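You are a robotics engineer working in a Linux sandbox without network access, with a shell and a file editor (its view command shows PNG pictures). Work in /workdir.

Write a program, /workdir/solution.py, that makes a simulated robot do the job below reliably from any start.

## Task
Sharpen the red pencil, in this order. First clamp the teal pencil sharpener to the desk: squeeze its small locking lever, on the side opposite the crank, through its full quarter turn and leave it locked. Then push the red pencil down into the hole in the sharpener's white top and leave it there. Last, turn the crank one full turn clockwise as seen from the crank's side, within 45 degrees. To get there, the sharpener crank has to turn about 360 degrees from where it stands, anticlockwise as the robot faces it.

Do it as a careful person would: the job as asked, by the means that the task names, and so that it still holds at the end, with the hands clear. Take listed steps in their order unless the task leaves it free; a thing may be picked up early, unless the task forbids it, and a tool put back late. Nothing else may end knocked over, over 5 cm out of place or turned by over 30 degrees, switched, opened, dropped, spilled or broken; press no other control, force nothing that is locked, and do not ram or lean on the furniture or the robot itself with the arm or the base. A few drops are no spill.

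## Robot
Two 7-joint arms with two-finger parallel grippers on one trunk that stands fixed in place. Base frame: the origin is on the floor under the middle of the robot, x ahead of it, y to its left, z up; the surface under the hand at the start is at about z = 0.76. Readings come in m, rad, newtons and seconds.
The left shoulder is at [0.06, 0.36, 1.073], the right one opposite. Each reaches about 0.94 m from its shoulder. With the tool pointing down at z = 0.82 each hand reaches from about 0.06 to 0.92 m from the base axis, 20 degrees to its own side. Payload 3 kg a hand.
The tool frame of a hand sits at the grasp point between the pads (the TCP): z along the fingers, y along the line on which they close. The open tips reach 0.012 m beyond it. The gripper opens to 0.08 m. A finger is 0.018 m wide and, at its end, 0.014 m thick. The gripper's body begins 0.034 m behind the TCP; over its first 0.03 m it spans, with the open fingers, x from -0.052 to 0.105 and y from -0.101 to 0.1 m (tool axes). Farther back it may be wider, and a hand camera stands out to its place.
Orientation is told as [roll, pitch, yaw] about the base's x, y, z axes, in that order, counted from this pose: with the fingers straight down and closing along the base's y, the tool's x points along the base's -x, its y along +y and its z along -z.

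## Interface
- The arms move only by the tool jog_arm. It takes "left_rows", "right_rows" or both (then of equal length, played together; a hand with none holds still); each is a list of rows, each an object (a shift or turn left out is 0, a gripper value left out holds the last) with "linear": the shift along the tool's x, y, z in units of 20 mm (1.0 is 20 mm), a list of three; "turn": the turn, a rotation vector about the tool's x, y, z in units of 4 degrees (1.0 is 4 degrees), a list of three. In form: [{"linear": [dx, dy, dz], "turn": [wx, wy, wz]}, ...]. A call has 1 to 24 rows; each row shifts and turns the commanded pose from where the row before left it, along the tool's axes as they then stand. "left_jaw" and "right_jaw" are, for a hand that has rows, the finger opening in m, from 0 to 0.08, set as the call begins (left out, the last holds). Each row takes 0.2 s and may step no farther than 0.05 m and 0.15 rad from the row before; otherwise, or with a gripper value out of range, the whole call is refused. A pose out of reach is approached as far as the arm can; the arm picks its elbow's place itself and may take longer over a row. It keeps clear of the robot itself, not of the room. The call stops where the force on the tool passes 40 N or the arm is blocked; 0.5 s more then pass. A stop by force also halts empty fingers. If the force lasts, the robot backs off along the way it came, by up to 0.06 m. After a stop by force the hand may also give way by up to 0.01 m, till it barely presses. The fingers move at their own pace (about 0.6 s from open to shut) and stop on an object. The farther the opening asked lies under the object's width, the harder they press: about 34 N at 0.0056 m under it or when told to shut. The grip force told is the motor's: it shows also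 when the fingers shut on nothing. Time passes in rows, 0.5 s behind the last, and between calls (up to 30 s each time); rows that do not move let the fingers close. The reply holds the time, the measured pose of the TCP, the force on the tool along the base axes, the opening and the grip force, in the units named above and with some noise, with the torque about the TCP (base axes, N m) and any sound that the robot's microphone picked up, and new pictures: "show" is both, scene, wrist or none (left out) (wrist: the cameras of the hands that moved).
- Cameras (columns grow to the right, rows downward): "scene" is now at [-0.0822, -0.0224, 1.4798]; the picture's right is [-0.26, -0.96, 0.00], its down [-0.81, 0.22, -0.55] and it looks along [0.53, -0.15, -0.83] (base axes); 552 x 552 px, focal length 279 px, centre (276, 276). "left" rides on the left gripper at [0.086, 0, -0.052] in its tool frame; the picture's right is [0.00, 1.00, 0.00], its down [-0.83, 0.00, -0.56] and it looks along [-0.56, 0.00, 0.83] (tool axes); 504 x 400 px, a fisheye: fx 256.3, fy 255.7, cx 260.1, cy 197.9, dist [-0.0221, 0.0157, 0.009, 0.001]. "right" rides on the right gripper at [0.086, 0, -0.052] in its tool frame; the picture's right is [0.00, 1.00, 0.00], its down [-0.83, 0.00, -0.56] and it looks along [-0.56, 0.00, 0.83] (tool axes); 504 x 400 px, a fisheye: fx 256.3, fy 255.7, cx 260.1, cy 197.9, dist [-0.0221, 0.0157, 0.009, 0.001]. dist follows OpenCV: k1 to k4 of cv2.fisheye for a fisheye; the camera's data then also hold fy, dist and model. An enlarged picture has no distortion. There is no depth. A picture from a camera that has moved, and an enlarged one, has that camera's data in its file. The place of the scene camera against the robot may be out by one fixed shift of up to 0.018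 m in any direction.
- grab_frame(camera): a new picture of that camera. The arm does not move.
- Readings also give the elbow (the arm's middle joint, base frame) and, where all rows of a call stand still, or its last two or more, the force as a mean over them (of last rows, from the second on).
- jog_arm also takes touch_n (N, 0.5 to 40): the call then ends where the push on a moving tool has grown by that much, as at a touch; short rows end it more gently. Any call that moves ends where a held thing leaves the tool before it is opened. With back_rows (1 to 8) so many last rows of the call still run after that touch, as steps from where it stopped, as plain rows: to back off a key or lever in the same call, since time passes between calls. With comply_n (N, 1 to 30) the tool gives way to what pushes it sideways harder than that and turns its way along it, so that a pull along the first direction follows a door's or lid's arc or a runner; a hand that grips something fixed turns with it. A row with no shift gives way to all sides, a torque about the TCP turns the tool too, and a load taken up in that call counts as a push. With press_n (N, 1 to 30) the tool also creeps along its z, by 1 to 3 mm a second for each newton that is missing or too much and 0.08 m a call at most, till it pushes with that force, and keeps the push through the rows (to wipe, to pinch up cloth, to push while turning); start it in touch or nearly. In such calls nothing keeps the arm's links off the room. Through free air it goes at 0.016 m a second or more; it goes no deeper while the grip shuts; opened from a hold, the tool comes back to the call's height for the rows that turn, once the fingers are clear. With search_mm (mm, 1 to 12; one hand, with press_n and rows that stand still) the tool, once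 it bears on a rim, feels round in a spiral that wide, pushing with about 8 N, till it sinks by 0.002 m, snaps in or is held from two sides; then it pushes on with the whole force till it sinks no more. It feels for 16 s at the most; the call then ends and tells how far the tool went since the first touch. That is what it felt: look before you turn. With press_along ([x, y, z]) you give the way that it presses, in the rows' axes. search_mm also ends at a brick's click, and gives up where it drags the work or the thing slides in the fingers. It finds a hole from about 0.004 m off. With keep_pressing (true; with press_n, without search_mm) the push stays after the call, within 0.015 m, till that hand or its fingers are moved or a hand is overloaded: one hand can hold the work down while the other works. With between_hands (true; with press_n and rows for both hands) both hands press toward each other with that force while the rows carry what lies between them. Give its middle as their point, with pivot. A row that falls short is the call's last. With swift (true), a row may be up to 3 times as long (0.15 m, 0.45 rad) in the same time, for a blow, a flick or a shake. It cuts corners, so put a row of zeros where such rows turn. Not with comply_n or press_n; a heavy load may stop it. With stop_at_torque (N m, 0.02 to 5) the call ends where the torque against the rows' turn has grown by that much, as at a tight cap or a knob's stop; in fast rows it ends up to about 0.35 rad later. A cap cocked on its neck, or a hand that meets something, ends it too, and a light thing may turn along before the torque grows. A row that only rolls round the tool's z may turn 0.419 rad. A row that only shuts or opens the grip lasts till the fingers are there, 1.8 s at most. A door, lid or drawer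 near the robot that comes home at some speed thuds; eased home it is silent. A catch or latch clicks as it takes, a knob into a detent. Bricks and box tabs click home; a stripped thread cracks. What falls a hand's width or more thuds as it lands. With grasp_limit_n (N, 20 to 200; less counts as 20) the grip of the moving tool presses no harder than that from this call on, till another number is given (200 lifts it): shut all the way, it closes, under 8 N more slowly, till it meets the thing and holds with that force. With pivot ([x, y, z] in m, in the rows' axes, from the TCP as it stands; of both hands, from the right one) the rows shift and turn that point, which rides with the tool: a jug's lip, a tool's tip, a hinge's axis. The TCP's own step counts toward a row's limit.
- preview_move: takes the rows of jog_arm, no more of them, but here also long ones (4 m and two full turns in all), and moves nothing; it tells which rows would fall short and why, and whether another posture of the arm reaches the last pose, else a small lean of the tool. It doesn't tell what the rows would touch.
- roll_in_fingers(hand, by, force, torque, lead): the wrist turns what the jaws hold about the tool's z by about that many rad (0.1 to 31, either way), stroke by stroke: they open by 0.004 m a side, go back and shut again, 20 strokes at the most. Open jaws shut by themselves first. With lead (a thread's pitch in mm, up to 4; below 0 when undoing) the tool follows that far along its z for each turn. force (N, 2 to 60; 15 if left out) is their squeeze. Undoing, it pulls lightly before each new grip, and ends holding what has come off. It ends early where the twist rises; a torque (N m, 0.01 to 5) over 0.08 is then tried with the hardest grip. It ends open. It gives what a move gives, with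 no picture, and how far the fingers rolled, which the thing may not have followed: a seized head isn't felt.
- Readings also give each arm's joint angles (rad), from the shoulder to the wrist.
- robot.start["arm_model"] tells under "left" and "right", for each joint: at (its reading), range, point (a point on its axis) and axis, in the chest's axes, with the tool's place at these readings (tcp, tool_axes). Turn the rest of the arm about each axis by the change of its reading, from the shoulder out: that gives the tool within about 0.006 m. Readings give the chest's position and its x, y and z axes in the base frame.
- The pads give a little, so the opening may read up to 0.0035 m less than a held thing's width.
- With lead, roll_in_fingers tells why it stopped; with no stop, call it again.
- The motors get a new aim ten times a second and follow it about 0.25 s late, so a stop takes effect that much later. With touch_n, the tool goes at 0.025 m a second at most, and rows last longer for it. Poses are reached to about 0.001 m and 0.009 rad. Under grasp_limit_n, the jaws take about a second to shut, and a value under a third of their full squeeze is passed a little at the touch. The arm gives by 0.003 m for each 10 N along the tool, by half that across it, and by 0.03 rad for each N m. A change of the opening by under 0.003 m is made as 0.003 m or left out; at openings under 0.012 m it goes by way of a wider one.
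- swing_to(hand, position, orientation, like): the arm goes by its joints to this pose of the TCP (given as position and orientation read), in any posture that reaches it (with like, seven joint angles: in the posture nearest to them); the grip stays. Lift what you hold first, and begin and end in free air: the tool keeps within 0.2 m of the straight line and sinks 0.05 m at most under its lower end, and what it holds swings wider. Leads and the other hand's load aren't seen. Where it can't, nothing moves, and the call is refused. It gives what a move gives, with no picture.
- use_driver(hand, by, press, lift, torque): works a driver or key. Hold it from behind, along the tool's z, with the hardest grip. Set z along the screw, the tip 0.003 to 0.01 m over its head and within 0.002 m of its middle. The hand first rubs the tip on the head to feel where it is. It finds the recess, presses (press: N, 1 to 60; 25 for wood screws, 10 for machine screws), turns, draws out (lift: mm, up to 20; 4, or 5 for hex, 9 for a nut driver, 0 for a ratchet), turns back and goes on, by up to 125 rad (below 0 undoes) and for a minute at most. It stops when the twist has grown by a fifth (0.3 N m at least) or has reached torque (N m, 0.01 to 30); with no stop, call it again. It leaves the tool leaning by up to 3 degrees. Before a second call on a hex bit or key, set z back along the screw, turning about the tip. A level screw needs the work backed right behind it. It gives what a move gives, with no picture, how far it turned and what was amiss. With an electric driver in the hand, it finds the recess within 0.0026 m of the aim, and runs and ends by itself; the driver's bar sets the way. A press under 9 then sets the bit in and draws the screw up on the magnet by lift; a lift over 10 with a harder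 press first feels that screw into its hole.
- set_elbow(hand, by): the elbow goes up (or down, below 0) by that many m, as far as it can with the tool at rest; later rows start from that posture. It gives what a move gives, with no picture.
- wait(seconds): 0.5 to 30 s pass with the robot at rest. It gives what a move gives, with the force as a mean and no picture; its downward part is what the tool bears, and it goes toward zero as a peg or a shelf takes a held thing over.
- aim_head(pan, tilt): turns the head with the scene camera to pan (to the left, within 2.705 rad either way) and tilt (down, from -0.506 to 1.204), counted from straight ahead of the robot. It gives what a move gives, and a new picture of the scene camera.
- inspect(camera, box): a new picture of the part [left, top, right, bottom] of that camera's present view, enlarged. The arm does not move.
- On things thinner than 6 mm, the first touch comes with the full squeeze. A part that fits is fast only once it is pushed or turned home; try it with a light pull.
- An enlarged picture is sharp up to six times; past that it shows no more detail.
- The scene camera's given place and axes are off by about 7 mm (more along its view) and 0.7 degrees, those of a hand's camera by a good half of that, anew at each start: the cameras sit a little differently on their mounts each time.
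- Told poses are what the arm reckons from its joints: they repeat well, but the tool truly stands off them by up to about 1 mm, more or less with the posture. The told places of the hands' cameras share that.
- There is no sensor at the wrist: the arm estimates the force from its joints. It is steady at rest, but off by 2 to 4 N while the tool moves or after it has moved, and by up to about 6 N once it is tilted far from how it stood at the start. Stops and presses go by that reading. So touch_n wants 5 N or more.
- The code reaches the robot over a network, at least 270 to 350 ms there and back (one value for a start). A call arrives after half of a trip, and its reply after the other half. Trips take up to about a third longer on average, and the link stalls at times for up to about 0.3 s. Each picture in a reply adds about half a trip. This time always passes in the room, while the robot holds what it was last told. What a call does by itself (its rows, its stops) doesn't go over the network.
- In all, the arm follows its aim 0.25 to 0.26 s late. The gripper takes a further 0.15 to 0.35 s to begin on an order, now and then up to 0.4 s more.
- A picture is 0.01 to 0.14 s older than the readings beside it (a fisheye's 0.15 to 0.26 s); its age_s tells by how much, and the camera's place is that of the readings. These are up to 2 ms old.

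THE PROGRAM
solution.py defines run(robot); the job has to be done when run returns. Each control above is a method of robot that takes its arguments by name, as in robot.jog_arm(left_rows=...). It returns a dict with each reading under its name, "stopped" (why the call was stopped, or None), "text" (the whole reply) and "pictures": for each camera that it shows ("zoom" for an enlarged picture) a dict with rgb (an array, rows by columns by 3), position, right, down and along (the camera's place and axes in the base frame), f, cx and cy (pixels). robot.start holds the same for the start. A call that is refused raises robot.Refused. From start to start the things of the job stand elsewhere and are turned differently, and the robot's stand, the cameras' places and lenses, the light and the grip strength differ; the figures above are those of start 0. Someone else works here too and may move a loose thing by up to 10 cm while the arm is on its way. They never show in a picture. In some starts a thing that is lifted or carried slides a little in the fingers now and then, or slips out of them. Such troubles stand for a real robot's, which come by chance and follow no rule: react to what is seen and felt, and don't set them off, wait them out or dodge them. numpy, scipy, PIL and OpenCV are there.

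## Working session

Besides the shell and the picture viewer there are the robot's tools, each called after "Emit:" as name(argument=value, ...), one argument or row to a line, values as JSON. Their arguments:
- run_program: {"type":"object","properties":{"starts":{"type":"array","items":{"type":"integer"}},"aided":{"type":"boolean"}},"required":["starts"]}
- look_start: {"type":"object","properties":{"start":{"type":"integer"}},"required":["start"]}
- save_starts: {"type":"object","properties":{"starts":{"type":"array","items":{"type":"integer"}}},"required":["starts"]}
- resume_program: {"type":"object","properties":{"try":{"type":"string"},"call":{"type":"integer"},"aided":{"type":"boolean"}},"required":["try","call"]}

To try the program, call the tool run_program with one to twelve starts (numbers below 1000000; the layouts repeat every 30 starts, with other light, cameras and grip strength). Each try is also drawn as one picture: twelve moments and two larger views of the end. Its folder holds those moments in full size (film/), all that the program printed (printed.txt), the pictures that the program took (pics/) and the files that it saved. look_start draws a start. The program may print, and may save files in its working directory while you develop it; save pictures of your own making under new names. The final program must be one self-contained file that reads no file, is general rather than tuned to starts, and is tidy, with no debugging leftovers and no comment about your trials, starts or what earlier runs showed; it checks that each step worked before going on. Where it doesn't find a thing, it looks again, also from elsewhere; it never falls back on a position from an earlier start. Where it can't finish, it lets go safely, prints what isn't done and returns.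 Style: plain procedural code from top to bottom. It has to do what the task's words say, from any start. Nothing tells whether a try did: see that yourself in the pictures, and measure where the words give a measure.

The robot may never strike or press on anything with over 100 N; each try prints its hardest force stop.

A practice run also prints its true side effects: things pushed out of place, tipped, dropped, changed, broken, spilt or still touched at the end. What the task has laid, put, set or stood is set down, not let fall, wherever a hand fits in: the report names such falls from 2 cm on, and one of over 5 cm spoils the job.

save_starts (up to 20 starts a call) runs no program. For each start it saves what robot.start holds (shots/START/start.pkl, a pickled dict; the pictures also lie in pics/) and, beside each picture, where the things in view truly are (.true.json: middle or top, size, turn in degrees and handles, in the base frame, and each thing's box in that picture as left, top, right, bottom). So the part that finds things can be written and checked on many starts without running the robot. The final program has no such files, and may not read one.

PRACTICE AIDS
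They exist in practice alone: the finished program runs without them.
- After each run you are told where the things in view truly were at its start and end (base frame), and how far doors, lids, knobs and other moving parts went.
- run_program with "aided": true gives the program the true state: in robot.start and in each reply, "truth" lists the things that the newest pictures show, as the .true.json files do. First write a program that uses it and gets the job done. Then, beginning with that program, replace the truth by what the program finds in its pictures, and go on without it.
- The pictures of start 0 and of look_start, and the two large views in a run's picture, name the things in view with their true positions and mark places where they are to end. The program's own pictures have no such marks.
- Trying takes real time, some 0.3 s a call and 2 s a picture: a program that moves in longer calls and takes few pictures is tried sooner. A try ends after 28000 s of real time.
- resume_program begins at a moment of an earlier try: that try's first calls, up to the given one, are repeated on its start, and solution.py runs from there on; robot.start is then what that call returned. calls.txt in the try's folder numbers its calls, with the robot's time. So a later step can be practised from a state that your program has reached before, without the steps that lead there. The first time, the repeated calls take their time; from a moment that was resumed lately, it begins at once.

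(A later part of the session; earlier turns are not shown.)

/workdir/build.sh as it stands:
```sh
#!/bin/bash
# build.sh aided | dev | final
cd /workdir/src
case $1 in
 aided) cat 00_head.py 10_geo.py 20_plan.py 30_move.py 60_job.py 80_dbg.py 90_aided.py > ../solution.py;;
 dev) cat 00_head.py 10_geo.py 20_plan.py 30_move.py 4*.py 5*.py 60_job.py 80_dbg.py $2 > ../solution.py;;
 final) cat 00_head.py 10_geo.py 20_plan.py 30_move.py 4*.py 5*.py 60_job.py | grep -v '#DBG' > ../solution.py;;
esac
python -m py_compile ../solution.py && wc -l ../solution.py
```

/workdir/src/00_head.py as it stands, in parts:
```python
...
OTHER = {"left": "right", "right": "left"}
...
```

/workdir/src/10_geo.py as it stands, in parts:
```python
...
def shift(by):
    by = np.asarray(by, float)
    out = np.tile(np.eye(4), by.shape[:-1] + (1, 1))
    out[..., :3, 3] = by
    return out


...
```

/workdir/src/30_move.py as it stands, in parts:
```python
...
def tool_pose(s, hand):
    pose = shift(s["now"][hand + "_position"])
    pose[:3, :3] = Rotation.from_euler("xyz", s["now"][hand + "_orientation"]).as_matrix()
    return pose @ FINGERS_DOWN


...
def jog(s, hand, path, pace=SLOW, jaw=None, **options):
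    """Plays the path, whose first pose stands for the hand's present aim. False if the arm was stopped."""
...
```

Emit:
run_program(
  starts=[350,351,352,353,354,355,356,357,358,359],
)

```text
start 350: the program ran to its end; ended at 479 s after 208 calls; force stops 0; side effects: none; picture: runs/045_start350/film.png
truly, at the start (base frame, m): suction lever middle [0.695, 0.015, 0.803], turned to 0.0 degrees (shut 0.0, open 90.0); coloured pencil middle [0.313, -0.198, 0.763], turned -63.0 degrees; sharpener hole top [0.657, -0.009, 0.845], turned -57.0 degrees; sharpener crank middle [0.613, -0.037, 0.851], turned to 0.0 degrees (shut 0.0, open 360.0); rubber stamp middle [0.72, -0.32, 0.799], turned -78.0 degrees; reading record card middle [0.61, -0.395, 0.76], turned -90.0 degrees; the mystery of the old mill cover middle [0.512, 0.418, 0.804], turned to -0.0 degrees (shut 0.0, open 178.0); scribbled card middle [0.65, 0.21, 0.76], its own corners [[0.594, 0.259, 0.76], [0.633, 0.138, 0.76], [0.706, 0.161, 0.76], [0.667, 0.282, 0.76]], 100% lying open; paperback book middle [0.512, 0.418, 0.799], turned -49.0 degrees; hattie and the kite cover middle [0.51, 0.416, 0.794], turned to -0.0 degrees (shut 0.0, open 178.0); pencil sharpener middle [0.657, -0.009, 0.82], turned -57.0 degrees; paperback book middle [0.51, 0.416, 0.787], turned -49.0 degrees; dial middle [0.79, -0.21, 0.808], turned to 0.0 degrees (shut 0.0, open 355.0); paperback book middle [0.51, 0.416, 0.778], turned -49.0 degrees; coloured pencil middle [0.5, -0.501, 0.763], turned 90.0 degrees; puzzle club cover middle [0.509, 0.415, 0.775], turned to -0.0 degrees (shut 0.0, open 178.0)
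truly, at the end (base frame, m): suction lever middle [0.683, 0.033, 0.782], turned to 90.0 degrees (shut 0.0, open 90.0); coloured pencil middle [0.653, -0.006, 0.919], turned -30.0 degrees; sharpener hole top [0.657, -0.009, 0.845], turned -57.0 degrees; sharpener crank middle [0.611, -0.034, 0.85], turned to 349.0 degrees (shut 0.0, open 360.0); tied bunch of flowers middle [0.376, 0.608, 0.993], turned 0.0 degrees; the mystery of the old mill cover middle [0.512, 0.418, 0.804], turned to -0.0 degrees (shut 0.0, open 178.0); paperback book middle [0.512, 0.418, 0.799], turned -49.0 degrees; hattie and the kite cover middle [0.51, 0.416, 0.794], turned to -0.0 degrees (shut 0.0, open 178.0); paperback book middle [0.51, 0.416, 0.787], turned -49.0 degrees; paperback book middle [0.51, 0.416, 0.778], turned -49.0 degrees; puzzle club cover middle [0.509, 0.415, 0.775], turned to -0.0 degrees (shut 0.0, open 178.0); coloured pencil middle [0.43, -0.551, 0.763], turned 90.0 degrees; paperback book middle [0.509, 0.415, 0.772], turned -48.0 degrees; coloured pencil middle [0.5, -0.501, 0.763], turned 90.0 degrees; the lilac summer cover middle [0.508, 0.414, 0.769], turned to -0.0 degrees (shut 0.0, open 178.0); paperback book middle [0.507, 0.414, 0.764], turned -49.0 degrees
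truly, parts that move: suction lever turns from 0 (shut) to 90 (open) degrees: 0 at the start, 0 to 90 on the way, 90 at the end; sharpener crank turns from 0 (shut) to 360 (open) degrees: 0 at the start, -0.6 to 349.2 on the way, 349 at the end; the mystery of the old mill cover turns from 0 (shut) to 178 (open) degrees: -0 at the start, -0 to -0 on the way, -0 at the end; hattie and the kite cover turns from 0 (shut) to 178 (open) degrees: -0 at the start, -0 to -0 on the way, -0 at the end; dial turns from 0 (shut) to 355 (open) degrees: 0 at the start, 0 to 0 on the way, 0 at the end; puzzle club cover turns from 0 (shut) to 178 (open) degrees: -0 at the start, -0 to -0 on the way, -0 at the end; the lilac summer cover turns from 0 (shut) to 178 (open) degrees: -0 at the start, -0 to -0 on the way, -0 at the end; desk lamp switch slides from 0 (shut) to 2 (open) mm: -0 at the start, -0 to -0 on the way, -0 at the end
Done: the sharpener is clamped, the pencil is in and the crank has made its turn.

start 351: the program ran to its end; ended at 548 s after 235 calls; force stops 0; side effects: none; picture: runs/045_start351/film.png
truly, at the start (base frame, m): coloured pencil middle [0.335, -0.021, 0.763], turned 86.0 degrees; sharpener hole top [0.643, 0.109, 0.845], turned -87.0 degrees; sharpener crank middle [0.591, 0.107, 0.851], turned to 0.0 degrees (shut 0.0, open 360.0); tied bunch of flowers middle [0.326, 0.658, 0.993], turned 0.0 degrees; the mystery of the old mill cover middle [0.462, 0.468, 0.804], turned to -0.0 degrees (shut 0.0, open 178.0); paperback book middle [0.462, 0.468, 0.799], turned -49.0 degrees; hattie and the kite cover middle [0.46, 0.466, 0.794], turned to -0.0 degrees (shut 0.0, open 178.0); paperback book middle [0.46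, 0.466, 0.787], turned -49.0 degrees; paperback book middle [0.46, 0.466, 0.778], turned -49.0 degrees; puzzle club cover middle [0.459, 0.465, 0.775], turned to -0.0 degrees (shut 0.0, open 178.0); paperback book middle [0.459, 0.465, 0.772], turned -48.0 degrees; the lilac summer cover middle [0.458, 0.464, 0.769], turned to -0.0 degrees (shut 0.0, open 178.0); paperback book middle [0.457, 0.464, 0.764], turned -49.0 degrees; dial middle [0.74, -0.16, 0.808], turned to 0.0 degrees (shut 0.0, open 355.0); pencil sharpener middle [0.643, 0.109, 0.82], turned -87.0 degrees; scribbled card middle [0.6, 0.26, 0.76], its own corners [[0.544, 0.309, 0.76], [0.583, 0.188, 0.76], [0.656, 0.211, 0.76], [0.617, 0.332, 0.76]], 100% lying open
truly, at the end (base frame, m): suction lever middle [0.65, 0.173, 0.782], turned to 90.0 degrees (shut 0.0, open 90.0); coloured pencil middle [0.61, 0.136, 0.919], turned 14.0 degrees; sharpener hole top [0.616, 0.137, 0.845], turned -69.0 degrees; sharpener crank middle [0.566, 0.121, 0.85], turned to 351.9 degrees (shut 0.0, open 360.0); the mystery of the old mill cover middle [0.462, 0.468, 0.804], turned to -0.0 degrees (shut 0.0, open 178.0); coloured pencil middle [0.45, -0.451, 0.763], turned 90.0 degrees; coloured pencil middle [0.38, -0.501, 0.763], turned 90.0 degrees; paperback book middle [0.462, 0.468, 0.799], turned -49.0 degrees; hattie and the kite cover middle [0.46, 0.466, 0.794], turned to -0.0 degrees (shut 0.0, open 178.0); tied bunch of flowers middle [0.326, 0.658, 0.993], turned 0.0 degrees; paperback book middle [0.46, 0.466, 0.787], turned -49.0 degrees; paperback book middle [0.46, 0.466, 0.778], turned -49.0 degrees; puzzle club cover middle [0.459, 0.465, 0.775], turned to -0.0 degrees (shut 0.0, open 178.0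); paperback book middle [0.459, 0.465, 0.772], turned -48.0 degrees; the lilac summer cover middle [0.458, 0.464, 0.769], turned to -0.0 degrees (shut 0.0, open 178.0); paperback book middle [0.457, 0.464, 0.764], turned -49.0 degrees
truly, parts that move: sharpener crank turns from 0 (shut) to 360 (open) degrees: 0 at the start, 0 to 352.1 on the way, 351.9 at the end; the mystery of the old mill cover turns from 0 (shut) to 178 (open) degrees: -0 at the start, -0 to -0 on the way, -0 at the end; hattie and the kite cover turns from 0 (shut) to 178 (open) degrees: -0 at the start, -0 to -0 on the way, -0 at the end; puzzle club cover turns from 0 (shut) to 178 (open) degrees: -0 at the start, -0 to -0 on the way, -0 at the end; the lilac summer cover turns from 0 (shut) to 178 (open) degrees: -0 at the start, -0 to -0 on the way, -0 at the end; dial turns from 0 (shut) to 355 (open) degrees: 0 at the start, 0 to 0 on the way, 0 at the end; winding key turns from 0 (shut) to 1440 (open) degrees: -0 at the start, -0 to -0 on the way, -0 at the end; music box lid turns from 0 (shut) to 100 (open) degrees: -0 at the start, -0 to -0 on the way, -0 at the end
Done: the sharpener is clamped, the pencil is in and the crank has made its turn.

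start 352: the program ran to its end; ended at 455 s after 207 calls; force stops 0; side effects: none; picture: runs/045_start352/film.png
truly, at the start (base frame, m): suction lever middle [0.635, -0.026, 0.803], turned to 0.0 degrees (shut 0.0, open 90.0); coloured pencil middle [0.372, 0.054, 0.763], turned 36.0 degrees; sharpener hole top [0.605, -0.059, 0.845], turned -42.0 degrees; sharpener crank middle [0.57, -0.098, 0.851], turned to 0.0 degrees (shut 0.0, open 360.0); rubber stamp middle [0.67, -0.32, 0.799], turned -78.0 degrees; dial middle [0.74, -0.21, 0.808], turned to 0.0 degrees (shut 0.0, open 355.0); reading record card middle [0.56, -0.395, 0.76], turned -90.0 degrees; pencil sharpener middle [0.605, -0.059, 0.82], turned -42.0 degrees; reading timer middle [0.74, -0.21, 0.777], turned -90.0 degrees; scribbled card middle [0.6, 0.21, 0.76], its own corners [[0.544, 0.259, 0.76], [0.583, 0.138, 0.76], [0.656, 0.161, 0.76], [0.617, 0.282, 0.76]], 100% lying open; ink pad middle [0.734, -0.42, 0.767], turned 0.0 degrees; shavings tray middle [0.597, -0.052, 0.789], turned -42.0 degrees; the mystery of the old mill cover middle [0.462, 0.418, 0.804], turned to -0.0 degrees (shut 0.0, open 178.0); paperback book middle [0.462, 0.418, 0.799], turned -49.0 degrees; hattie and the kite cover middle [0.46, 0.416, 0.794], turned to -0.0 degrees (shut 0.0, open 178.0); coloured pencil middle [0.45, -0.501, 0.763], turned 90.0 degrees
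truly, at the end (base frame, m): suction lever middle [0.619, -0.011, 0.782], turned to 90.0 degrees (shut 0.0, open 90.0); coloured pencil middle [0.606, -0.059, 0.919], turned 72.0 degrees; sharpener hole top [0.605, -0.059, 0.845], turned -41.0 degrees; sharpener crank middle [0.568, -0.096, 0.85], turned to 350.4 degrees (shut 0.0, open 360.0); tied bunch of flowers middle [0.326, 0.608, 0.993], turned 0.0 degrees; the mystery of the old mill cover middle [0.462, 0.418, 0.804], turned to -0.0 degrees (shut 0.0, open 178.0); paperback book middle [0.462, 0.418, 0.799], turned -49.0 degrees; hattie and the kite cover middle [0.46, 0.416, 0.794], turned to -0.0 degrees (shut 0.0, open 178.0); paperback book middle [0.46, 0.416, 0.787], turned -49.0 degrees; paperback book middle [0.46, 0.416, 0.778], turned -49.0 degrees; puzzle club cover middle [0.459, 0.415, 0.775], turned to -0.0 degrees (shut 0.0, open 178.0); coloured pencil middle [0.45, -0.501, 0.763], turned 90.0 degrees; paperback book middle [0.459, 0.415, 0.772], turned -48.0 degrees; the lilac summer cover middle [0.458, 0.414, 0.769], turned to -0.0 degrees (shut 0.0, open 178.0); paperback book middle [0.457, 0.414, 0.764], turned -49.0 degrees; coloured pencil middle [0.38, -0.551, 0.763], turned 90.0 degrees
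truly, parts that move: suction lever turns from 0 (shut) to 90 (open) degrees: 0 at the start, 0 to 90 on the way, 90 at the end; sharpener crank turns from 0 (shut) to 360 (open) degrees: 0 at the start, 0 to 350.5 on the way, 350.4 at the end; dial turns from 0 (shut) to 355 (open) degrees: 0 at the start, 0 to 0 on the way, 0 at the end; the mystery of the old mill cover turns from 0 (shut) to 178 (open) degrees: -0 at the start, -0 to -0 on the way, -0 at the end; hattie and the kite cover turns from 0 (shut) to 178 (open) degrees: -0 at the start, -0 to -0 on the way, -0 at the end; puzzle club cover turns from 0 (shut) to 178 (open) degrees: -0 at the start, -0 to -0 on the way, -0 at the end; the lilac summer cover turns from 0 (shut) to 178 (open) degrees: -0 at the start, -0 to -0 on the way, -0 at the end; desk lamp switch slides from 0 (shut) to 2 (open) mm: -0 at the start, -0 to -0 on the way, -0 at the end
Done: the sharpener is clamped, the pencil is in and the crank has made its turn.

start 353: the program ran to its end; ended at 615 s after 272 calls; force stops 0; side effects: none; picture: runs/045_start353/film.png
truly, at the start (base frame, m): suction lever middle [0.653, 0.107, 0.803], turned to 0.0 degrees (shut 0.0, open 90.0); coloured pencil middle [0.423, 0.129, 0.763], turned 50.0 degrees; sharpener hole top [0.627, 0.07, 0.845], turned -35.0 degrees; sharpener crank middle [0.597, 0.028, 0.851], turned to 0.0 degrees (shut 0.0, open 360.0); scribbled card middle [0.6, 0.31, 0.76], its own corners [[0.544, 0.359, 0.76], [0.583, 0.238, 0.76], [0.656, 0.261, 0.76], [0.617, 0.382, 0.76]], 100% lying open; the mystery of the old mill cover middle [0.462, 0.518, 0.804], turned to -0.0 degrees (shut 0.0, open 178.0); paperback book middle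 [0.462, 0.518, 0.799], turned -49.0 degrees; hattie and the kite cover middle [0.46, 0.516, 0.794], turned to -0.0 degrees (shut 0.0, open 178.0); paperback book middle [0.46, 0.516, 0.787], turned -49.0 degrees; dial middle [0.74, -0.11, 0.808], turned to 0.0 degrees (shut 0.0, open 355.0); rubber stamp middle [0.67, -0.22, 0.799], turned -78.0 degrees; paperback book middle [0.46, 0.516, 0.778], turned -49.0 degrees; puzzle club cover middle [0.459, 0.515, 0.775], turned to -0.0 degrees (shut 0.0, open 178.0); paperback book middle [0.459, 0.515, 0.772], turned -48.0 degrees; the lilac summer cover middle [0.458, 0.514, 0.769], turned to -0.0 degrees (shut 0.0, open 178.0); paperback book middle [0.457, 0.514, 0.764], turned -49.0 degrees
truly, at the end (base frame, m): suction lever middle [0.631, 0.121, 0.782], turned to 90.0 degrees (shut 0.0, open 90.0); coloured pencil middle [0.629, 0.076, 0.919], turned -126.0 degrees; sharpener hole top [0.625, 0.071, 0.845], turned -32.0 degrees; sharpener crank middle [0.595, 0.029, 0.85], turned to 351.1 degrees (shut 0.0, open 360.0); coloured pencil middle [0.38, -0.451, 0.763], turned 90.0 degrees; coloured pencil middle [0.45, -0.401, 0.763], turned 90.0 degrees; the mystery of the old mill cover middle [0.462, 0.518, 0.804], turned to -0.0 degrees (shut 0.0, open 178.0); paperback book middle [0.462, 0.518, 0.799], turned -49.0 degrees; hattie and the kite cover middle [0.46, 0.516, 0.794], turned to -0.0 degrees (shut 0.0, open 178.0); paperback book middle [0.46, 0.516, 0.787], turned -49.0 degrees; notepad middle [0.56, -0.44, 0.764], turned -88.0 degrees; paperback book middle [0.46, 0.516, 0.778], turned -49.0 degrees; paperback book middle [0.459, 0.515, 0.772], turned -48.0 degrees; felt board eraser middle [0.555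, -0.56, 0.776], turned 8.0 degrees; the lilac summer cover middle [0.458, 0.514, 0.769], turned to -0.0 degrees (shut 0.0, open 178.0); paperback book middle [0.457, 0.514, 0.764], turned -49.0 degrees
truly, parts that move: suction lever turns from 0 (shut) to 90 (open) degrees: 0 at the start, 0 to 90 on the way, 90 at the end; sharpener crank turns from 0 (shut) to 360 (open) degrees: 0 at the start, 0 to 351.2 on the way, 351.1 at the end; the mystery of the old mill cover turns from 0 (shut) to 178 (open) degrees: -0 at the start, -0 to -0 on the way, -0 at the end; hattie and the kite cover turns from 0 (shut) to 178 (open) degrees: -0 at the start, -0 to -0 on the way, -0 at the end; dial turns from 0 (shut) to 355 (open) degrees: 0 at the start, 0 to 0 on the way, 0 at the end; puzzle club cover turns from 0 (shut) to 178 (open) degrees: -0 at the start, -0 to -0 on the way, -0 at the end; the lilac summer cover turns from 0 (shut) to 178 (open) degrees: -0 at the start, -0 to -0 on the way, -0 at the end; winding key turns from 0 (shut) to 1440 (open) degrees: -0 at the start, -0 to -0 on the way, -0 at the end
Setback: the pencil is no longer where it was
Done: the sharpener is clamped, the pencil is in and the crank has made its turn.

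start 354: the program ran to its end; ended at 464 s after 209 calls; force stops 0; side effects: none; picture: runs/045_start354/film.png
truly, at the start (base frame, m): suction lever middle [0.656, -0.038, 0.803], turned to 0.0 degrees (shut 0.0, open 90.0); coloured pencil middle [0.374, -0.084, 0.763], turned -101.0 degrees; sharpener hole top [0.636, 0.002, 0.845], turned -154.0 degrees; sharpener crank middle [0.613, 0.049, 0.851], turned to 0.0 degrees (shut 0.0, open 360.0); the mystery of the old mill cover middle [0.462, 0.368, 0.804], turned to -0.0 degrees (shut 0.0, open 178.0); tied bunch of flowers middle [0.326, 0.558, 0.993], turned 0.0 degrees; paperback book middle [0.462, 0.368, 0.799], turned -49.0 degrees; hattie and the kite cover middle [0.46, 0.366, 0.794], turned to -0.0 degrees (shut 0.0, open 178.0); paperback book middle [0.46, 0.366, 0.787], turned -49.0 degrees; paperback book middle [0.46, 0.366, 0.778], turned -49.0 degrees; puzzle club cover middle [0.459, 0.365, 0.775], turned to -0.0 degrees (shut 0.0, open 178.0); paperback book middle [0.459, 0.365, 0.772], turned -48.0 degrees; the lilac summer cover middle [0.458, 0.364, 0.769], turned to -0.0 degrees (shut 0.0, open 178.0); paperback book middle [0.457, 0.364, 0.764], turned -49.0 degrees; dial middle [0.74, -0.26, 0.808], turned to 0.0 degrees (shut 0.0, open 355.0); scribbled card middle [0.6, 0.16, 0.76], its own corners [[0.544, 0.209, 0.76], [0.583, 0.088, 0.76], [0.656, 0.111, 0.76], [0.617, 0.232, 0.76]], 100% lying open
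truly, at the end (base frame, m): suction lever middle [0.675, -0.028, 0.782], turned to 90.0 degrees (shut 0.0, open 90.0); coloured pencil middle [0.636, -0.003, 0.919], turned 101.0 degrees; sharpener hole top [0.636, 0.002, 0.845], turned -153.0 degrees; sharpener crank middle [0.614, 0.05, 0.85], turned to 353.6 degrees (shut 0.0, open 360.0); tied bunch of flowers middle [0.326, 0.558, 0.993], turned 0.0 degrees; the mystery of the old mill cover middle [0.462, 0.368, 0.804], turned to -0.0 degrees (shut 0.0, open 178.0); paperback book middle [0.462, 0.368, 0.799], turned -49.0 degrees; hattie and the kite cover middle [0.46, 0.366, 0.794], turned to -0.0 degrees (shut 0.0, open 178.0); paperback book middle [0.46, 0.366, 0.787], turned -49.0 degrees; paperback book middle [0.46, 0.366, 0.778], turned -49.0 degrees; puzzle club cover middle [0.459, 0.365, 0.775], turned to -0.0 degrees (shut 0.0, open 178.0); paperback book middle [0.459, 0.365, 0.772], turned -48.0 degrees; the lilac summer cover middle [0.458, 0.364, 0.769], turned to -0.0 degrees (shut 0.0, open 178.0); paperback book middle [0.457, 0.364, 0.764], turned -49.0 degrees; coloured pencil middle [0.45, -0.551, 0.763], turned 90.0 degrees; coloured pencil middle [0.38, -0.601, 0.763], turned 90.0 degrees
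truly, parts that move: suction lever turns from 0 (shut) to 90 (open) degrees: 0 at the start, 0 to 90 on the way, 90 at the end; sharpener crank turns from 0 (shut) to 360 (open) degrees: 0 at the start, 0 to 353.7 on the way, 353.6 at the end; the mystery of the old mill cover turns from 0 (shut) to 178 (open) degrees: -0 at the start, -0 to -0 on the way, -0 at the end; hattie and the kite cover turns from 0 (shut) to 178 (open) degrees: -0 at the start, -0 to -0 on the way, -0 at the end; puzzle club cover turns from 0 (shut) to 178 (open) degrees: -0 at the start, -0 to -0 on the way, -0 at the end; the lilac summer cover turns from 0 (shut) to 178 (open) degrees: -0 at the start, -0 to -0 on the way, -0 at the end; dial turns from 0 (shut) to 355 (open) degrees: 0 at the start, 0 to 0 on the way, 0 at the end; the secret orchard cover turns from 0 (shut) to 178 (open) degrees: -0 at the start, -0 to -0 on the way, -0 at the end
Done: the sharpener is clamped, the pencil is in and the crank has made its turn.

start 355: the program ran to its end; ended at 586 s after 253 calls; force stops 0; side effects: none; picture: runs/045_start355/film.png
truly, at the start (base frame, m): suction lever middle [0.643, -0.022, 0.803], turned to 0.0 degrees (shut 0.0, open 90.0); coloured pencil middle [0.365, 0.05, 0.763], turned -162.0 degrees; sharpener hole top [0.679, 0.005, 0.845], turned 126.0 degrees; sharpener crank middle [0.721, 0.036, 0.851], turned to 0.0 degrees (shut 0.0, open 360.0); rubber stamp middle [0.72, -0.27, 0.799], turned -78.0 degrees; scribbled card middle [0.65, 0.26, 0.76], its own corners [[0.594, 0.309, 0.76], [0.633, 0.188, 0.76], [0.706, 0.211, 0.76], [0.667, 0.332, 0.76]], 100% lying open; dial middle [0.79, -0.16, 0.808], turned to 0.0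 degrees (shut 0.0, open 355.0); reading record card middle [0.61, -0.345, 0.76], turned -90.0 degrees; pencil sharpener middle [0.679, 0.005, 0.82], turned 126.0 degrees; reading timer middle [0.79, -0.16, 0.777], turned -90.0 degrees; the mystery of the old mill cover middle [0.512, 0.468, 0.804], turned to -0.0 degrees (shut 0.0, open 178.0); shavings tray middle [0.686, -0.004, 0.789], turned 126.0 degrees; paperback book middle [0.512, 0.468, 0.799], turned -49.0 degrees; ink pad middle [0.784, -0.37, 0.767], turned 0.0 degrees; hattie and the kite cover middle [0.51, 0.466, 0.794], turned to -0.0 degrees (shut 0.0, open 178.0); paperback book middle [0.51, 0.466, 0.787], turned -49.0 degrees
truly, at the end (base frame, m): suction lever middle [0.656, -0.039, 0.782], turned to 90.0 degrees (shut 0.0, open 90.0); coloured pencil middle [0.674, 0.002, 0.918], turned 34.0 degrees; sharpener hole top [0.679, 0.005, 0.845], turned 127.0 degrees; sharpener crank middle [0.722, 0.034, 0.85], turned to 352.6 degrees (shut 0.0, open 360.0); coloured pencil middle [0.43, -0.501, 0.763], turned 90.0 degrees; tied bunch of flowers middle [0.376, 0.658, 0.993], turned 0.0 degrees; coloured pencil middle [0.5, -0.451, 0.763], turned 90.0 degrees; the mystery of the old mill cover middle [0.512, 0.468, 0.804], turned to -0.0 degrees (shut 0.0, open 178.0); paperback book middle [0.512, 0.468, 0.799], turned -49.0 degrees; hattie and the kite cover middle [0.51, 0.466, 0.794], turned to -0.0 degrees (shut 0.0, open 178.0); paperback book middle [0.51, 0.466, 0.787], turned -49.0 degrees; paperback book middle [0.51, 0.466, 0.778], turned -49.0 degrees; puzzle club cover middle [0.509, 0.465, 0.775], turned to -0.0 degrees (shut 0.0, open 178.0); paperback book middle [0.509, 0.465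, 0.772], turned -48.0 degrees; the lilac summer cover middle [0.508, 0.464, 0.769], turned to -0.0 degrees (shut 0.0, open 178.0); paperback book middle [0.507, 0.464, 0.764], turned -49.0 degrees
truly, parts that move: suction lever turns from 0 (shut) to 90 (open) degrees: 0 at the start, 0 to 90 on the way, 90 at the end; sharpener crank turns from 0 (shut) to 360 (open) degrees: 0 at the start, 0 to 352.8 on the way, 352.6 at the end; dial turns from 0 (shut) to 355 (open) degrees: 0 at the start, 0 to 0 on the way, 0 at the end; the mystery of the old mill cover turns from 0 (shut) to 178 (open) degrees: -0 at the start, -0 to -0 on the way, -0 at the end; hattie and the kite cover turns from 0 (shut) to 178 (open) degrees: -0 at the start, -0 to -0 on the way, -0 at the end; puzzle club cover turns from 0 (shut) to 178 (open) degrees: -0 at the start, -0 to -0 on the way, -0 at the end; the lilac summer cover turns from 0 (shut) to 178 (open) degrees: -0 at the start, -0 to -0 on the way, -0 at the end; desk lamp switch slides from 0 (shut) to 2 (open) mm: -0 at the start, -0 to -0 on the way, -0 at the end
Setback: the left arm was stopped on its way: stopped in row 14 (left hand): the held thing left the tool; the commanded pose is now the measured one
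Setback: the right arm was stopped on its way: stopped in row 3 (right hand): the held thing left the tool; the commanded pose is now the measured one
Done: the sharpener is clamped, the pencil is in and the crank has made its turn.

start 356: the program ran to its end; ended at 492 s after 210 calls; force stops 0; side effects: none; picture: runs/045_start356/film.png
truly, at the start (base frame, m): suction lever middle [0.604, 0.005, 0.803], turned to 0.0 degrees (shut 0.0, open 90.0); coloured pencil middle [0.326, -0.246, 0.763], turned 73.0 degrees; sharpener hole top [0.634, 0.038, 0.845], turned 138.0 degrees; sharpener crank middle [0.669, 0.077, 0.851], turned to 0.0 degrees (shut 0.0, open 360.0); rubber stamp middle [0.67, -0.27, 0.799], turned -78.0 degrees; reading record card middle [0.56, -0.345, 0.76], turned -90.0 degrees; ink pad middle [0.734, -0.37, 0.767], turned 0.0 degrees; dial middle [0.74, -0.16, 0.808], turned to 0.0 degrees (shut 0.0, open 355.0); notepad middle [0.56, -0.49, 0.764], turned -88.0 degrees; coin middle [0.68, -0.46, 0.761], turned 0.0 degrees; coloured pencil middle [0.45, -0.451, 0.763], turned 90.0 degrees; reading timer middle [0.74, -0.16, 0.777], turned -90.0 degrees; music box lid middle [0.699, -0.6, 0.85], turned to -0.0 degrees (shut 0.0, open 100.0); coin middle [0.72, -0.485, 0.761], turned 30.0 degrees; ink pad lid middle [0.81, -0.37, 0.772], turned to 180.0 degrees (shut 0.0, open 180.0); winding key middle [0.628, -0.6, 0.796], turned to -0.0 degrees (shut 0.0, open 1440.0)
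truly, at the end (base frame, m): suction lever middle [0.62, -0.01, 0.782], turned to 90.0 degrees (shut 0.0, open 90.0); coloured pencil middle [0.632, 0.042, 0.919], turned -56.0 degrees; sharpener hole top [0.634, 0.038, 0.845], turned 139.0 degrees; sharpener crank middle [0.671, 0.075, 0.85], turned to 352.4 degrees (shut 0.0, open 360.0); the mystery of the old mill cover middle [0.462, 0.468, 0.804], turned to -0.0 degrees (shut 0.0, open 178.0); coloured pencil middle [0.45, -0.451, 0.763], turned 90.0 degrees; coloured pencil middle [0.38, -0.501, 0.763], turned 90.0 degrees; paperback book middle [0.462, 0.468, 0.799], turned -49.0 degrees; hattie and the kite cover middle [0.46, 0.466, 0.794], turned to -0.0 degrees (shut 0.0, open 178.0); tied bunch of flowers middle [0.326, 0.658, 0.993], turned 0.0 degrees; paperback book middle [0.46, 0.466, 0.787], turned -49.0 degrees; paperback book middle [0.46, 0.466, 0.778], turned -49.0 degrees; puzzle club cover middle [0.459, 0.465, 0.775], turned to -0.0 degrees (shut 0.0, open 178.0); paperback book middle [0.459, 0.465, 0.772], turned -48.0 degrees; the lilac summer cover middle [0.458, 0.464, 0.769], turned to -0.0 degrees (shut 0.0, open 178.0); paperback book middle [0.457, 0.464, 0.764], turned -49.0 degrees
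truly, parts that move: suction lever turns from 0 (shut) to 90 (open) degrees: 0 at the start, 0 to 90 on the way, 90 at the end; sharpener crank turns from 0 (shut) to 360 (open) degrees: 0 at the start, 0 to 352.5 on the way, 352.4 at the end; dial turns from 0 (shut) to 355 (open) degrees: 0 at the start, 0 to 0 on the way, 0 at the end; music box lid turns from 0 (shut) to 100 (open) degrees: -0 at the start, -0 to -0 on the way, -0 at the end; ink pad lid turns from 0 (shut) to 180 (open) degrees: 180 at the start, 180 to 180 on the way, 180 at the end; winding key turns from 0 (shut) to 1440 (open) degrees: -0 at the start, -0 to -0 on the way, -0 at the end; the mystery of the old mill cover turns from 0 (shut) to 178 (open) degrees: -0 at the start, -0 to -0 on the way, -0 at the end; hattie and the kite cover turns from 0 (shut) to 178 (open) degrees: -0 at the start, -0 to -0 on the way, -0 at the end
Done: the sharpener is clamped, the pencil is in and the crank has made its turn.

start 357: the program ran to its end; ended at 545 s after 233 calls; force stops 0; side effects: none; picture: runs/045_start357/film.png
truly, at the start (base frame, m): suction lever middle [0.619, 0.02, 0.803], turned to 0.0 degrees (shut 0.0, open 90.0); coloured pencil middle [0.31, -0.078, 0.763], turned 61.0 degrees; sharpener hole top [0.653, -0.009, 0.845], turned 49.0 degrees; sharpener crank middle [0.692, -0.043, 0.851], turned to 0.0 degrees (shut 0.0, open 360.0); pencil sharpener middle [0.653, -0.009, 0.82], turned 49.0 degrees; reading record card middle [0.61, -0.345, 0.76], turned -90.0 degrees; coloured pencil middle [0.5, -0.451, 0.763], turned 90.0 degrees; rubber stamp middle [0.72, -0.27, 0.799], turned -78.0 degrees; shavings tray middle [0.646, -0.017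, 0.789], turned 49.0 degrees; scribbled card middle [0.65, 0.26, 0.76], its own corners [[0.594, 0.309, 0.76], [0.633, 0.188, 0.76], [0.706, 0.211, 0.76], [0.667, 0.332, 0.76]], 100% lying open; notepad middle [0.61, -0.49, 0.764], turned -88.0 degrees
truly, at the end (base frame, m): suction lever middle [0.588, 0.049, 0.782], turned to 90.0 degrees (shut 0.0, open 90.0); coloured pencil middle [0.624, 0.014, 0.919], turned 52.0 degrees; sharpener hole top [0.626, 0.017, 0.845], turned 25.0 degrees; sharpener crank middle [0.648, -0.03, 0.851], turned to 359.1 degrees (shut 0.0, open 360.0); coloured pencil middle [0.43, -0.501, 0.763], turned 90.0 degrees; tied bunch of flowers middle [0.376, 0.658, 0.993], turned 0.0 degrees; the mystery of the old mill cover middle [0.512, 0.468, 0.804], turned to -0.0 degrees (shut 0.0, open 178.0); coloured pencil middle [0.5, -0.451, 0.763], turned 90.0 degrees; paperback book middle [0.512, 0.468, 0.799], turned -49.0 degrees; hattie and the kite cover middle [0.51, 0.466, 0.794], turned to -0.0 degrees (shut 0.0, open 178.0); paperback book middle [0.51, 0.466, 0.787], turned -49.0 degrees; paperback book middle [0.51, 0.466, 0.778], turned -49.0 degrees; puzzle club cover middle [0.509, 0.465, 0.775], turned to -0.0 degrees (shut 0.0, open 178.0); paperback book middle [0.509, 0.465, 0.772], turned -48.0 degrees; the lilac summer cover middle [0.508, 0.464, 0.769], turned to -0.0 degrees (shut 0.0, open 178.0); paperback book middle [0.507, 0.464, 0.764], turned -49.0 degrees
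truly, parts that move: suction lever turns from 0 (shut) to 90 (open) degrees: 0 at the start, 0 to 90 on the way, 90 at the end; sharpener crank turns from 0 (shut) to 360 (open) degrees: 0 at the start, -1.7 to 359.1 on the way, 359.1 at the end; the mystery of the old mill cover turns from 0 (shut) to 178 (open) degrees: -0 at the start, -0 to -0 on the way, -0 at the end; hattie and the kite cover turns from 0 (shut) to 178 (open) degrees: -0 at the start, -0 to -0 on the way, -0 at the end; puzzle club cover turns from 0 (shut) to 178 (open) degrees: -0 at the start, -0 to -0 on the way, -0 at the end; the lilac summer cover turns from 0 (shut) to 178 (open) degrees: -0 at the start, -0 to -0 on the way, -0 at the end; dial turns from 0 (shut) to 355 (open) degrees: 0 at the start, 0 to 0 on the way, 0 at the end; desk lamp switch slides from 0 (shut) to 2 (open) mm: -0 at the start, -0 to -0 on the way, -0 at the end
Done: the sharpener is clamped, the pencil is in and the crank has made its turn.

start 358: the program ran to its end; ended at 549 s after 241 calls; force stops 1, the hardest at 40 N; side effects: none; picture: runs/045_start358/film.png
truly, at the start (base frame, m): suction lever middle [0.647, 0.087, 0.803], turned to 0.0 degrees (shut 0.0, open 90.0); coloured pencil middle [0.298, 0.0, 0.763], turned -59.0 degrees; sharpener hole top [0.636, 0.044, 0.845], turned -15.0 degrees; sharpener crank middle [0.623, -0.006, 0.851], turned to 0.0 degrees (shut 0.0, open 360.0); rubber stamp middle [0.67, -0.27, 0.799], turned -78.0 degrees; reading record card middle [0.56, -0.345, 0.76], turned -90.0 degrees; dial middle [0.74, -0.16, 0.808], turned to 0.0 degrees (shut 0.0, open 355.0); scribbled card middle [0.6, 0.26, 0.76], its own corners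 [[0.544, 0.309, 0.76], [0.583, 0.188, 0.76], [0.656, 0.211, 0.76], [0.617, 0.332, 0.76]], 100% lying open; pencil sharpener middle [0.636, 0.044, 0.82], turned -15.0 degrees; reading timer middle [0.74, -0.16, 0.777], turned -90.0 degrees; shavings tray middle [0.625, 0.047, 0.789], turned -15.0 degrees; the mystery of the old mill cover middle [0.462, 0.468, 0.804], turned to -0.0 degrees (shut 0.0, open 178.0); paperback book middle [0.462, 0.468, 0.799], turned -49.0 degrees; hattie and the kite cover middle [0.46, 0.466, 0.794], turned to -0.0 degrees (shut 0.0, open 178.0); coloured pencil middle [0.45, -0.451, 0.763], turned 90.0 degrees; paperback book middle [0.46, 0.466, 0.787], turned -49.0 degrees
truly, at the end (base frame, m): suction lever middle [0.627, 0.092, 0.782], turned to 90.0 degrees (shut 0.0, open 90.0); coloured pencil middle [0.634, 0.039, 0.919], turned 61.0 degrees; sharpener hole top [0.636, 0.043, 0.845], turned -14.0 degrees; sharpener crank middle [0.622, -0.007, 0.851], turned to 356.4 degrees (shut 0.0, open 360.0); the mystery of the old mill cover middle [0.462, 0.468, 0.804], turned to -0.0 degrees (shut 0.0, open 178.0); coloured pencil middle [0.45, -0.451, 0.763], turned 90.0 degrees; paperback book middle [0.462, 0.468, 0.799], turned -49.0 degrees; coloured pencil middle [0.38, -0.501, 0.763], turned 90.0 degrees; hattie and the kite cover middle [0.46, 0.466, 0.794], turned to -0.0 degrees (shut 0.0, open 178.0); tied bunch of flowers middle [0.326, 0.658, 0.993], turned 0.0 degrees; paperback book middle [0.46, 0.466, 0.787], turned -49.0 degrees; paperback book middle [0.46, 0.466, 0.778], turned -49.0 degrees; paperback book middle [0.459, 0.465, 0.772], turned -48.0 degrees; the lilac summer cover middle [0.458, 0.464, 0.769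], turned to -0.0 degrees (shut 0.0, open 178.0); paperback book middle [0.457, 0.464, 0.764], turned -49.0 degrees; notepad middle [0.56, -0.49, 0.764], turned -88.0 degrees
truly, parts that move: suction lever turns from 0 (shut) to 90 (open) degrees: 0 at the start, 0 to 90 on the way, 90 at the end; sharpener crank turns from 0 (shut) to 360 (open) degrees: 0 at the start, 0 to 356.5 on the way, 356.4 at the end; dial turns from 0 (shut) to 355 (open) degrees: 0 at the start, 0 to 0 on the way, 0 at the end; the mystery of the old mill cover turns from 0 (shut) to 178 (open) degrees: -0 at the start, -0 to -0 on the way, -0 at the end; hattie and the kite cover turns from 0 (shut) to 178 (open) degrees: -0 at the start, -0 to -0 on the way, -0 at the end; puzzle club cover turns from 0 (shut) to 178 (open) degrees: -0 at the start, -0 to -0 on the way, -0 at the end; the lilac summer cover turns from 0 (shut) to 178 (open) degrees: -0 at the start, -0 to -0 on the way, -0 at the end; winding key turns from 0 (shut) to 1440 (open) degrees: -0 at the start, -0 to -0 on the way, -0 at the end
Setback: the fingers did not come to bear on the sharpener's top
Done: the sharpener is clamped, the pencil is in and the crank has made its turn.

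start 359: the program ran to its end; ended at 677 s after 277 calls; force stops 0; side effects: none; picture: runs/045_start359/film.png
truly, at the start (base frame, m): suction lever middle [0.604, 0.039, 0.803], turned to 0.0 degrees (shut 0.0, open 90.0); coloured pencil middle [0.406, -0.091, 0.763], turned -128.0 degrees; sharpener hole top [0.649, 0.038, 0.845], turned 89.0 degrees; sharpener crank middle [0.701, 0.037, 0.851], turned to 0.0 degrees (shut 0.0, open 360.0); scribbled card middle [0.6, 0.26, 0.76], its own corners [[0.544, 0.309, 0.76], [0.583, 0.188, 0.76], [0.656, 0.211, 0.76], [0.617, 0.332, 0.76]], 100% lying open; pencil sharpener middle [0.649, 0.038, 0.82], turned 89.0 degrees; shavings tray middle [0.649, 0.027, 0.789], turned 89.0 degrees; the mystery of the old mill cover middle [0.462, 0.468, 0.804], turned to -0.0 degrees (shut 0.0, open 178.0); paperback book middle [0.462, 0.468, 0.799], turned -49.0 degrees; hattie and the kite cover middle [0.46, 0.466, 0.794], turned to -0.0 degrees (shut 0.0, open 178.0); reading record card middle [0.56, -0.345, 0.76], turned -90.0 degrees; desk lamp middle [0.865, 0.025, 0.988], turned -20.0 degrees; paperback book middle [0.46, 0.466, 0.787], turned -49.0 degrees; rubber stamp middle [0.67, -0.27, 0.799], turned -78.0 degrees; paperback book middle [0.46, 0.466, 0.778], turned -49.0 degrees; puzzle club cover middle [0.459, 0.465, 0.775], turned to -0.0 degrees (shut 0.0, open 178.0)
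truly, at the end (base frame, m): suction lever middle [0.565, 0.017, 0.782], turned to 90.0 degrees (shut 0.0, open 90.0); coloured pencil middle [0.611, 0.037, 0.919], turned -155.0 degrees; sharpener hole top [0.611, 0.037, 0.845], turned 89.0 degrees; sharpener crank middle [0.662, 0.033, 0.85], turned to 351.3 degrees (shut 0.0, open 360.0); the mystery of the old mill cover middle [0.462, 0.468, 0.804], turned to -0.0 degrees (shut 0.0, open 178.0); coloured pencil middle [0.45, -0.451, 0.763], turned 90.0 degrees; coloured pencil middle [0.38, -0.501, 0.763], turned 90.0 degrees; paperback book middle [0.462, 0.468, 0.799], turned -49.0 degrees; hattie and the kite cover middle [0.46, 0.466, 0.794], turned to -0.0 degrees (shut 0.0, open 178.0); tied bunch of flowers middle [0.326, 0.658, 0.993], turned 0.0 degrees; paperback book middle [0.46, 0.466, 0.787], turned -49.0 degrees; paperback book middle [0.46, 0.466, 0.778], turned -49.0 degrees; puzzle club cover middle [0.459, 0.465, 0.775], turned to -0.0 degrees (shut 0.0, open 178.0); paperback book middle [0.459, 0.465, 0.772], turned -48.0 degrees; the lilac summer cover middle [0.458, 0.464, 0.769], turned to -0.0 degrees (shut 0.0, open 178.0); paperback book middle [0.457, 0.464, 0.764], turned -49.0 degrees
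truly, parts that move: suction lever turns from 0 (shut) to 90 (open) degrees: 0 at the start, 0 to 90 on the way, 90 at the end; sharpener crank turns from 0 (shut) to 360 (open) degrees: 0 at the start, -2.1 to 351.4 on the way, 351.3 at the end; the mystery of the old mill cover turns from 0 (shut) to 178 (open) degrees: -0 at the start, -0 to -0 on the way, -0 at the end; hattie and the kite cover turns from 0 (shut) to 178 (open) degrees: -0 at the start, -0 to -0 on the way, -0 at the end; puzzle club cover turns from 0 (shut) to 178 (open) degrees: -0 at the start, -0 to -0 on the way, -0 at the end; the lilac summer cover turns from 0 (shut) to 178 (open) degrees: -0 at the start, -0 to -0 on the way, -0 at the end; winding key turns from 0 (shut) to 1440 (open) degrees: -0 at the start, -0 to -0 on the way, -0 at the end; music box lid turns from 0 (shut) to 100 (open) degrees: -0 at the start, -0 to -0 on the way, -0 at the end
Setback: the sharpener is no longer where it was
Setback: the pencil is no longer where it was
Done: the sharpener is clamped, the pencil is in and the crank has made its turn.
```

View /workdir/runs/045_start355/film.png

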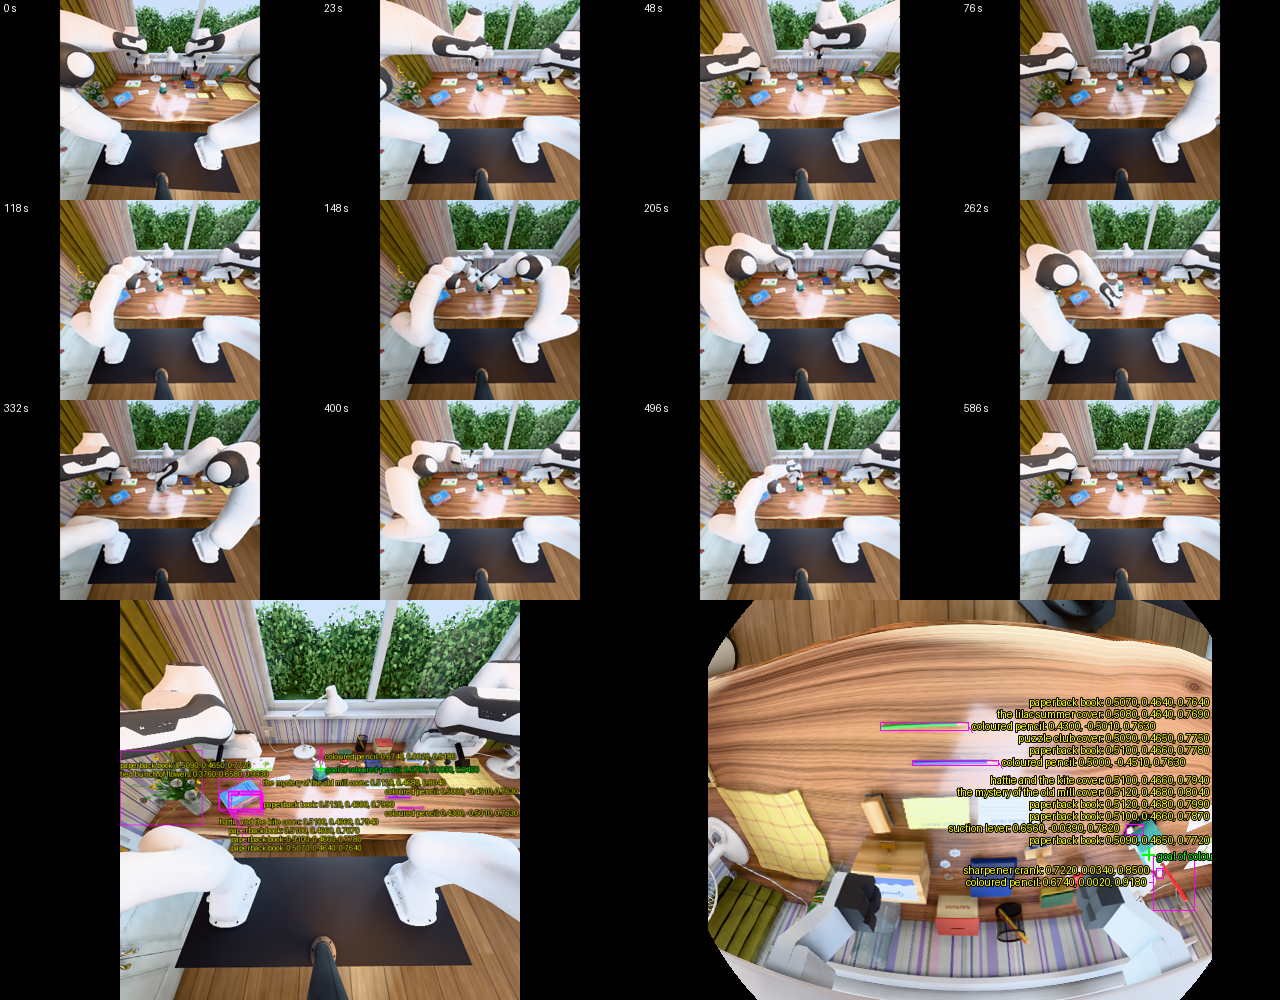

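```bash
cd /workdir; cp solution.py final_045.py; sed -n 52,85p runs/045_start358/calls.txt | tr '\n' ';'; echo; cat runs/045_start358/printed.txt; ls runs/045_start358
```

```text
52 80.7 s inspect;53 83.3 s jog_arm;54 83.7 s inspect;55 88.8 s jog_arm;56 90.4 s swing_to;57 112.3 s jog_arm;58 115.0 s jog_arm;59 115.3 s grab_frame;60 117.5 s jog_arm;61 117.8 s grab_frame;62 119.8 s jog_arm;63 124.7 s jog_arm;64 126.8 s jog_arm;65 127.2 s grab_frame;66 129.7 s jog_arm;67 131.0 s jog_arm;68 133.4 s jog_arm;69 138.4 s jog_arm;70 140.9 s jog_arm;71 145.9 s jog_arm;72 149.4 s jog_arm;73 149.8 s inspect;74 152.3 s jog_arm;75 152.7 s inspect;76 155.2 s jog_arm;77 155.6 s inspect;78 158.9 s jog_arm;79 161.1 s swing_to;80 164.7 s jog_arm;81 165.1 s inspect;82 167.6 s jog_arm;83 168.0 s inspect;84 170.5 s jog_arm;85 170.8 s inspect;
Setback: the fingers did not come to bear on the sharpener's top
Done: the sharpener is clamped, the pencil is in and the crank has made its turn.
calls.txt
film
film.png
pics
printed.txt
solution.py
```

```bash
cd /workdir; cat > src/95_lift.py <<'E'


def run(robot):
    s = {"robot": robot, "now": dict(robot.start)}
    hand = "right" if s["now"]["right_position"][2] > s["now"]["left_position"][2] else "left"
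    def show(t):
        n = s["now"]
        print(t, np.array(n[hand + "_position"]) * 1000, n[hand + "_contact_force"], n[hand + "_ft_torque"], n[OTHER[hand] + "_contact_force"], n["stopped"])
    print(hand, s["now"][hand + "_orientation"], s["now"][hand + "_joint angles"], s["now"][hand + "_grasp_force"], s["now"][OTHER[hand] + "_position"], s["now"][OTHER[hand] + "_orientation"])
    show("start")
    robot.inspect(camera="scene", box=[220, 170, 340, 290]); robot.grab_frame(camera="right"); robot.grab_frame(camera="left")
    for k in range(12):
        tool = tool_pose(s, hand)
        jog(s, hand, [tool, shift(-0.0007 * Z) @ tool])
        show(k)
E
./build.sh dev 95_lift.py
```

```text
1508 ../solution.py
```

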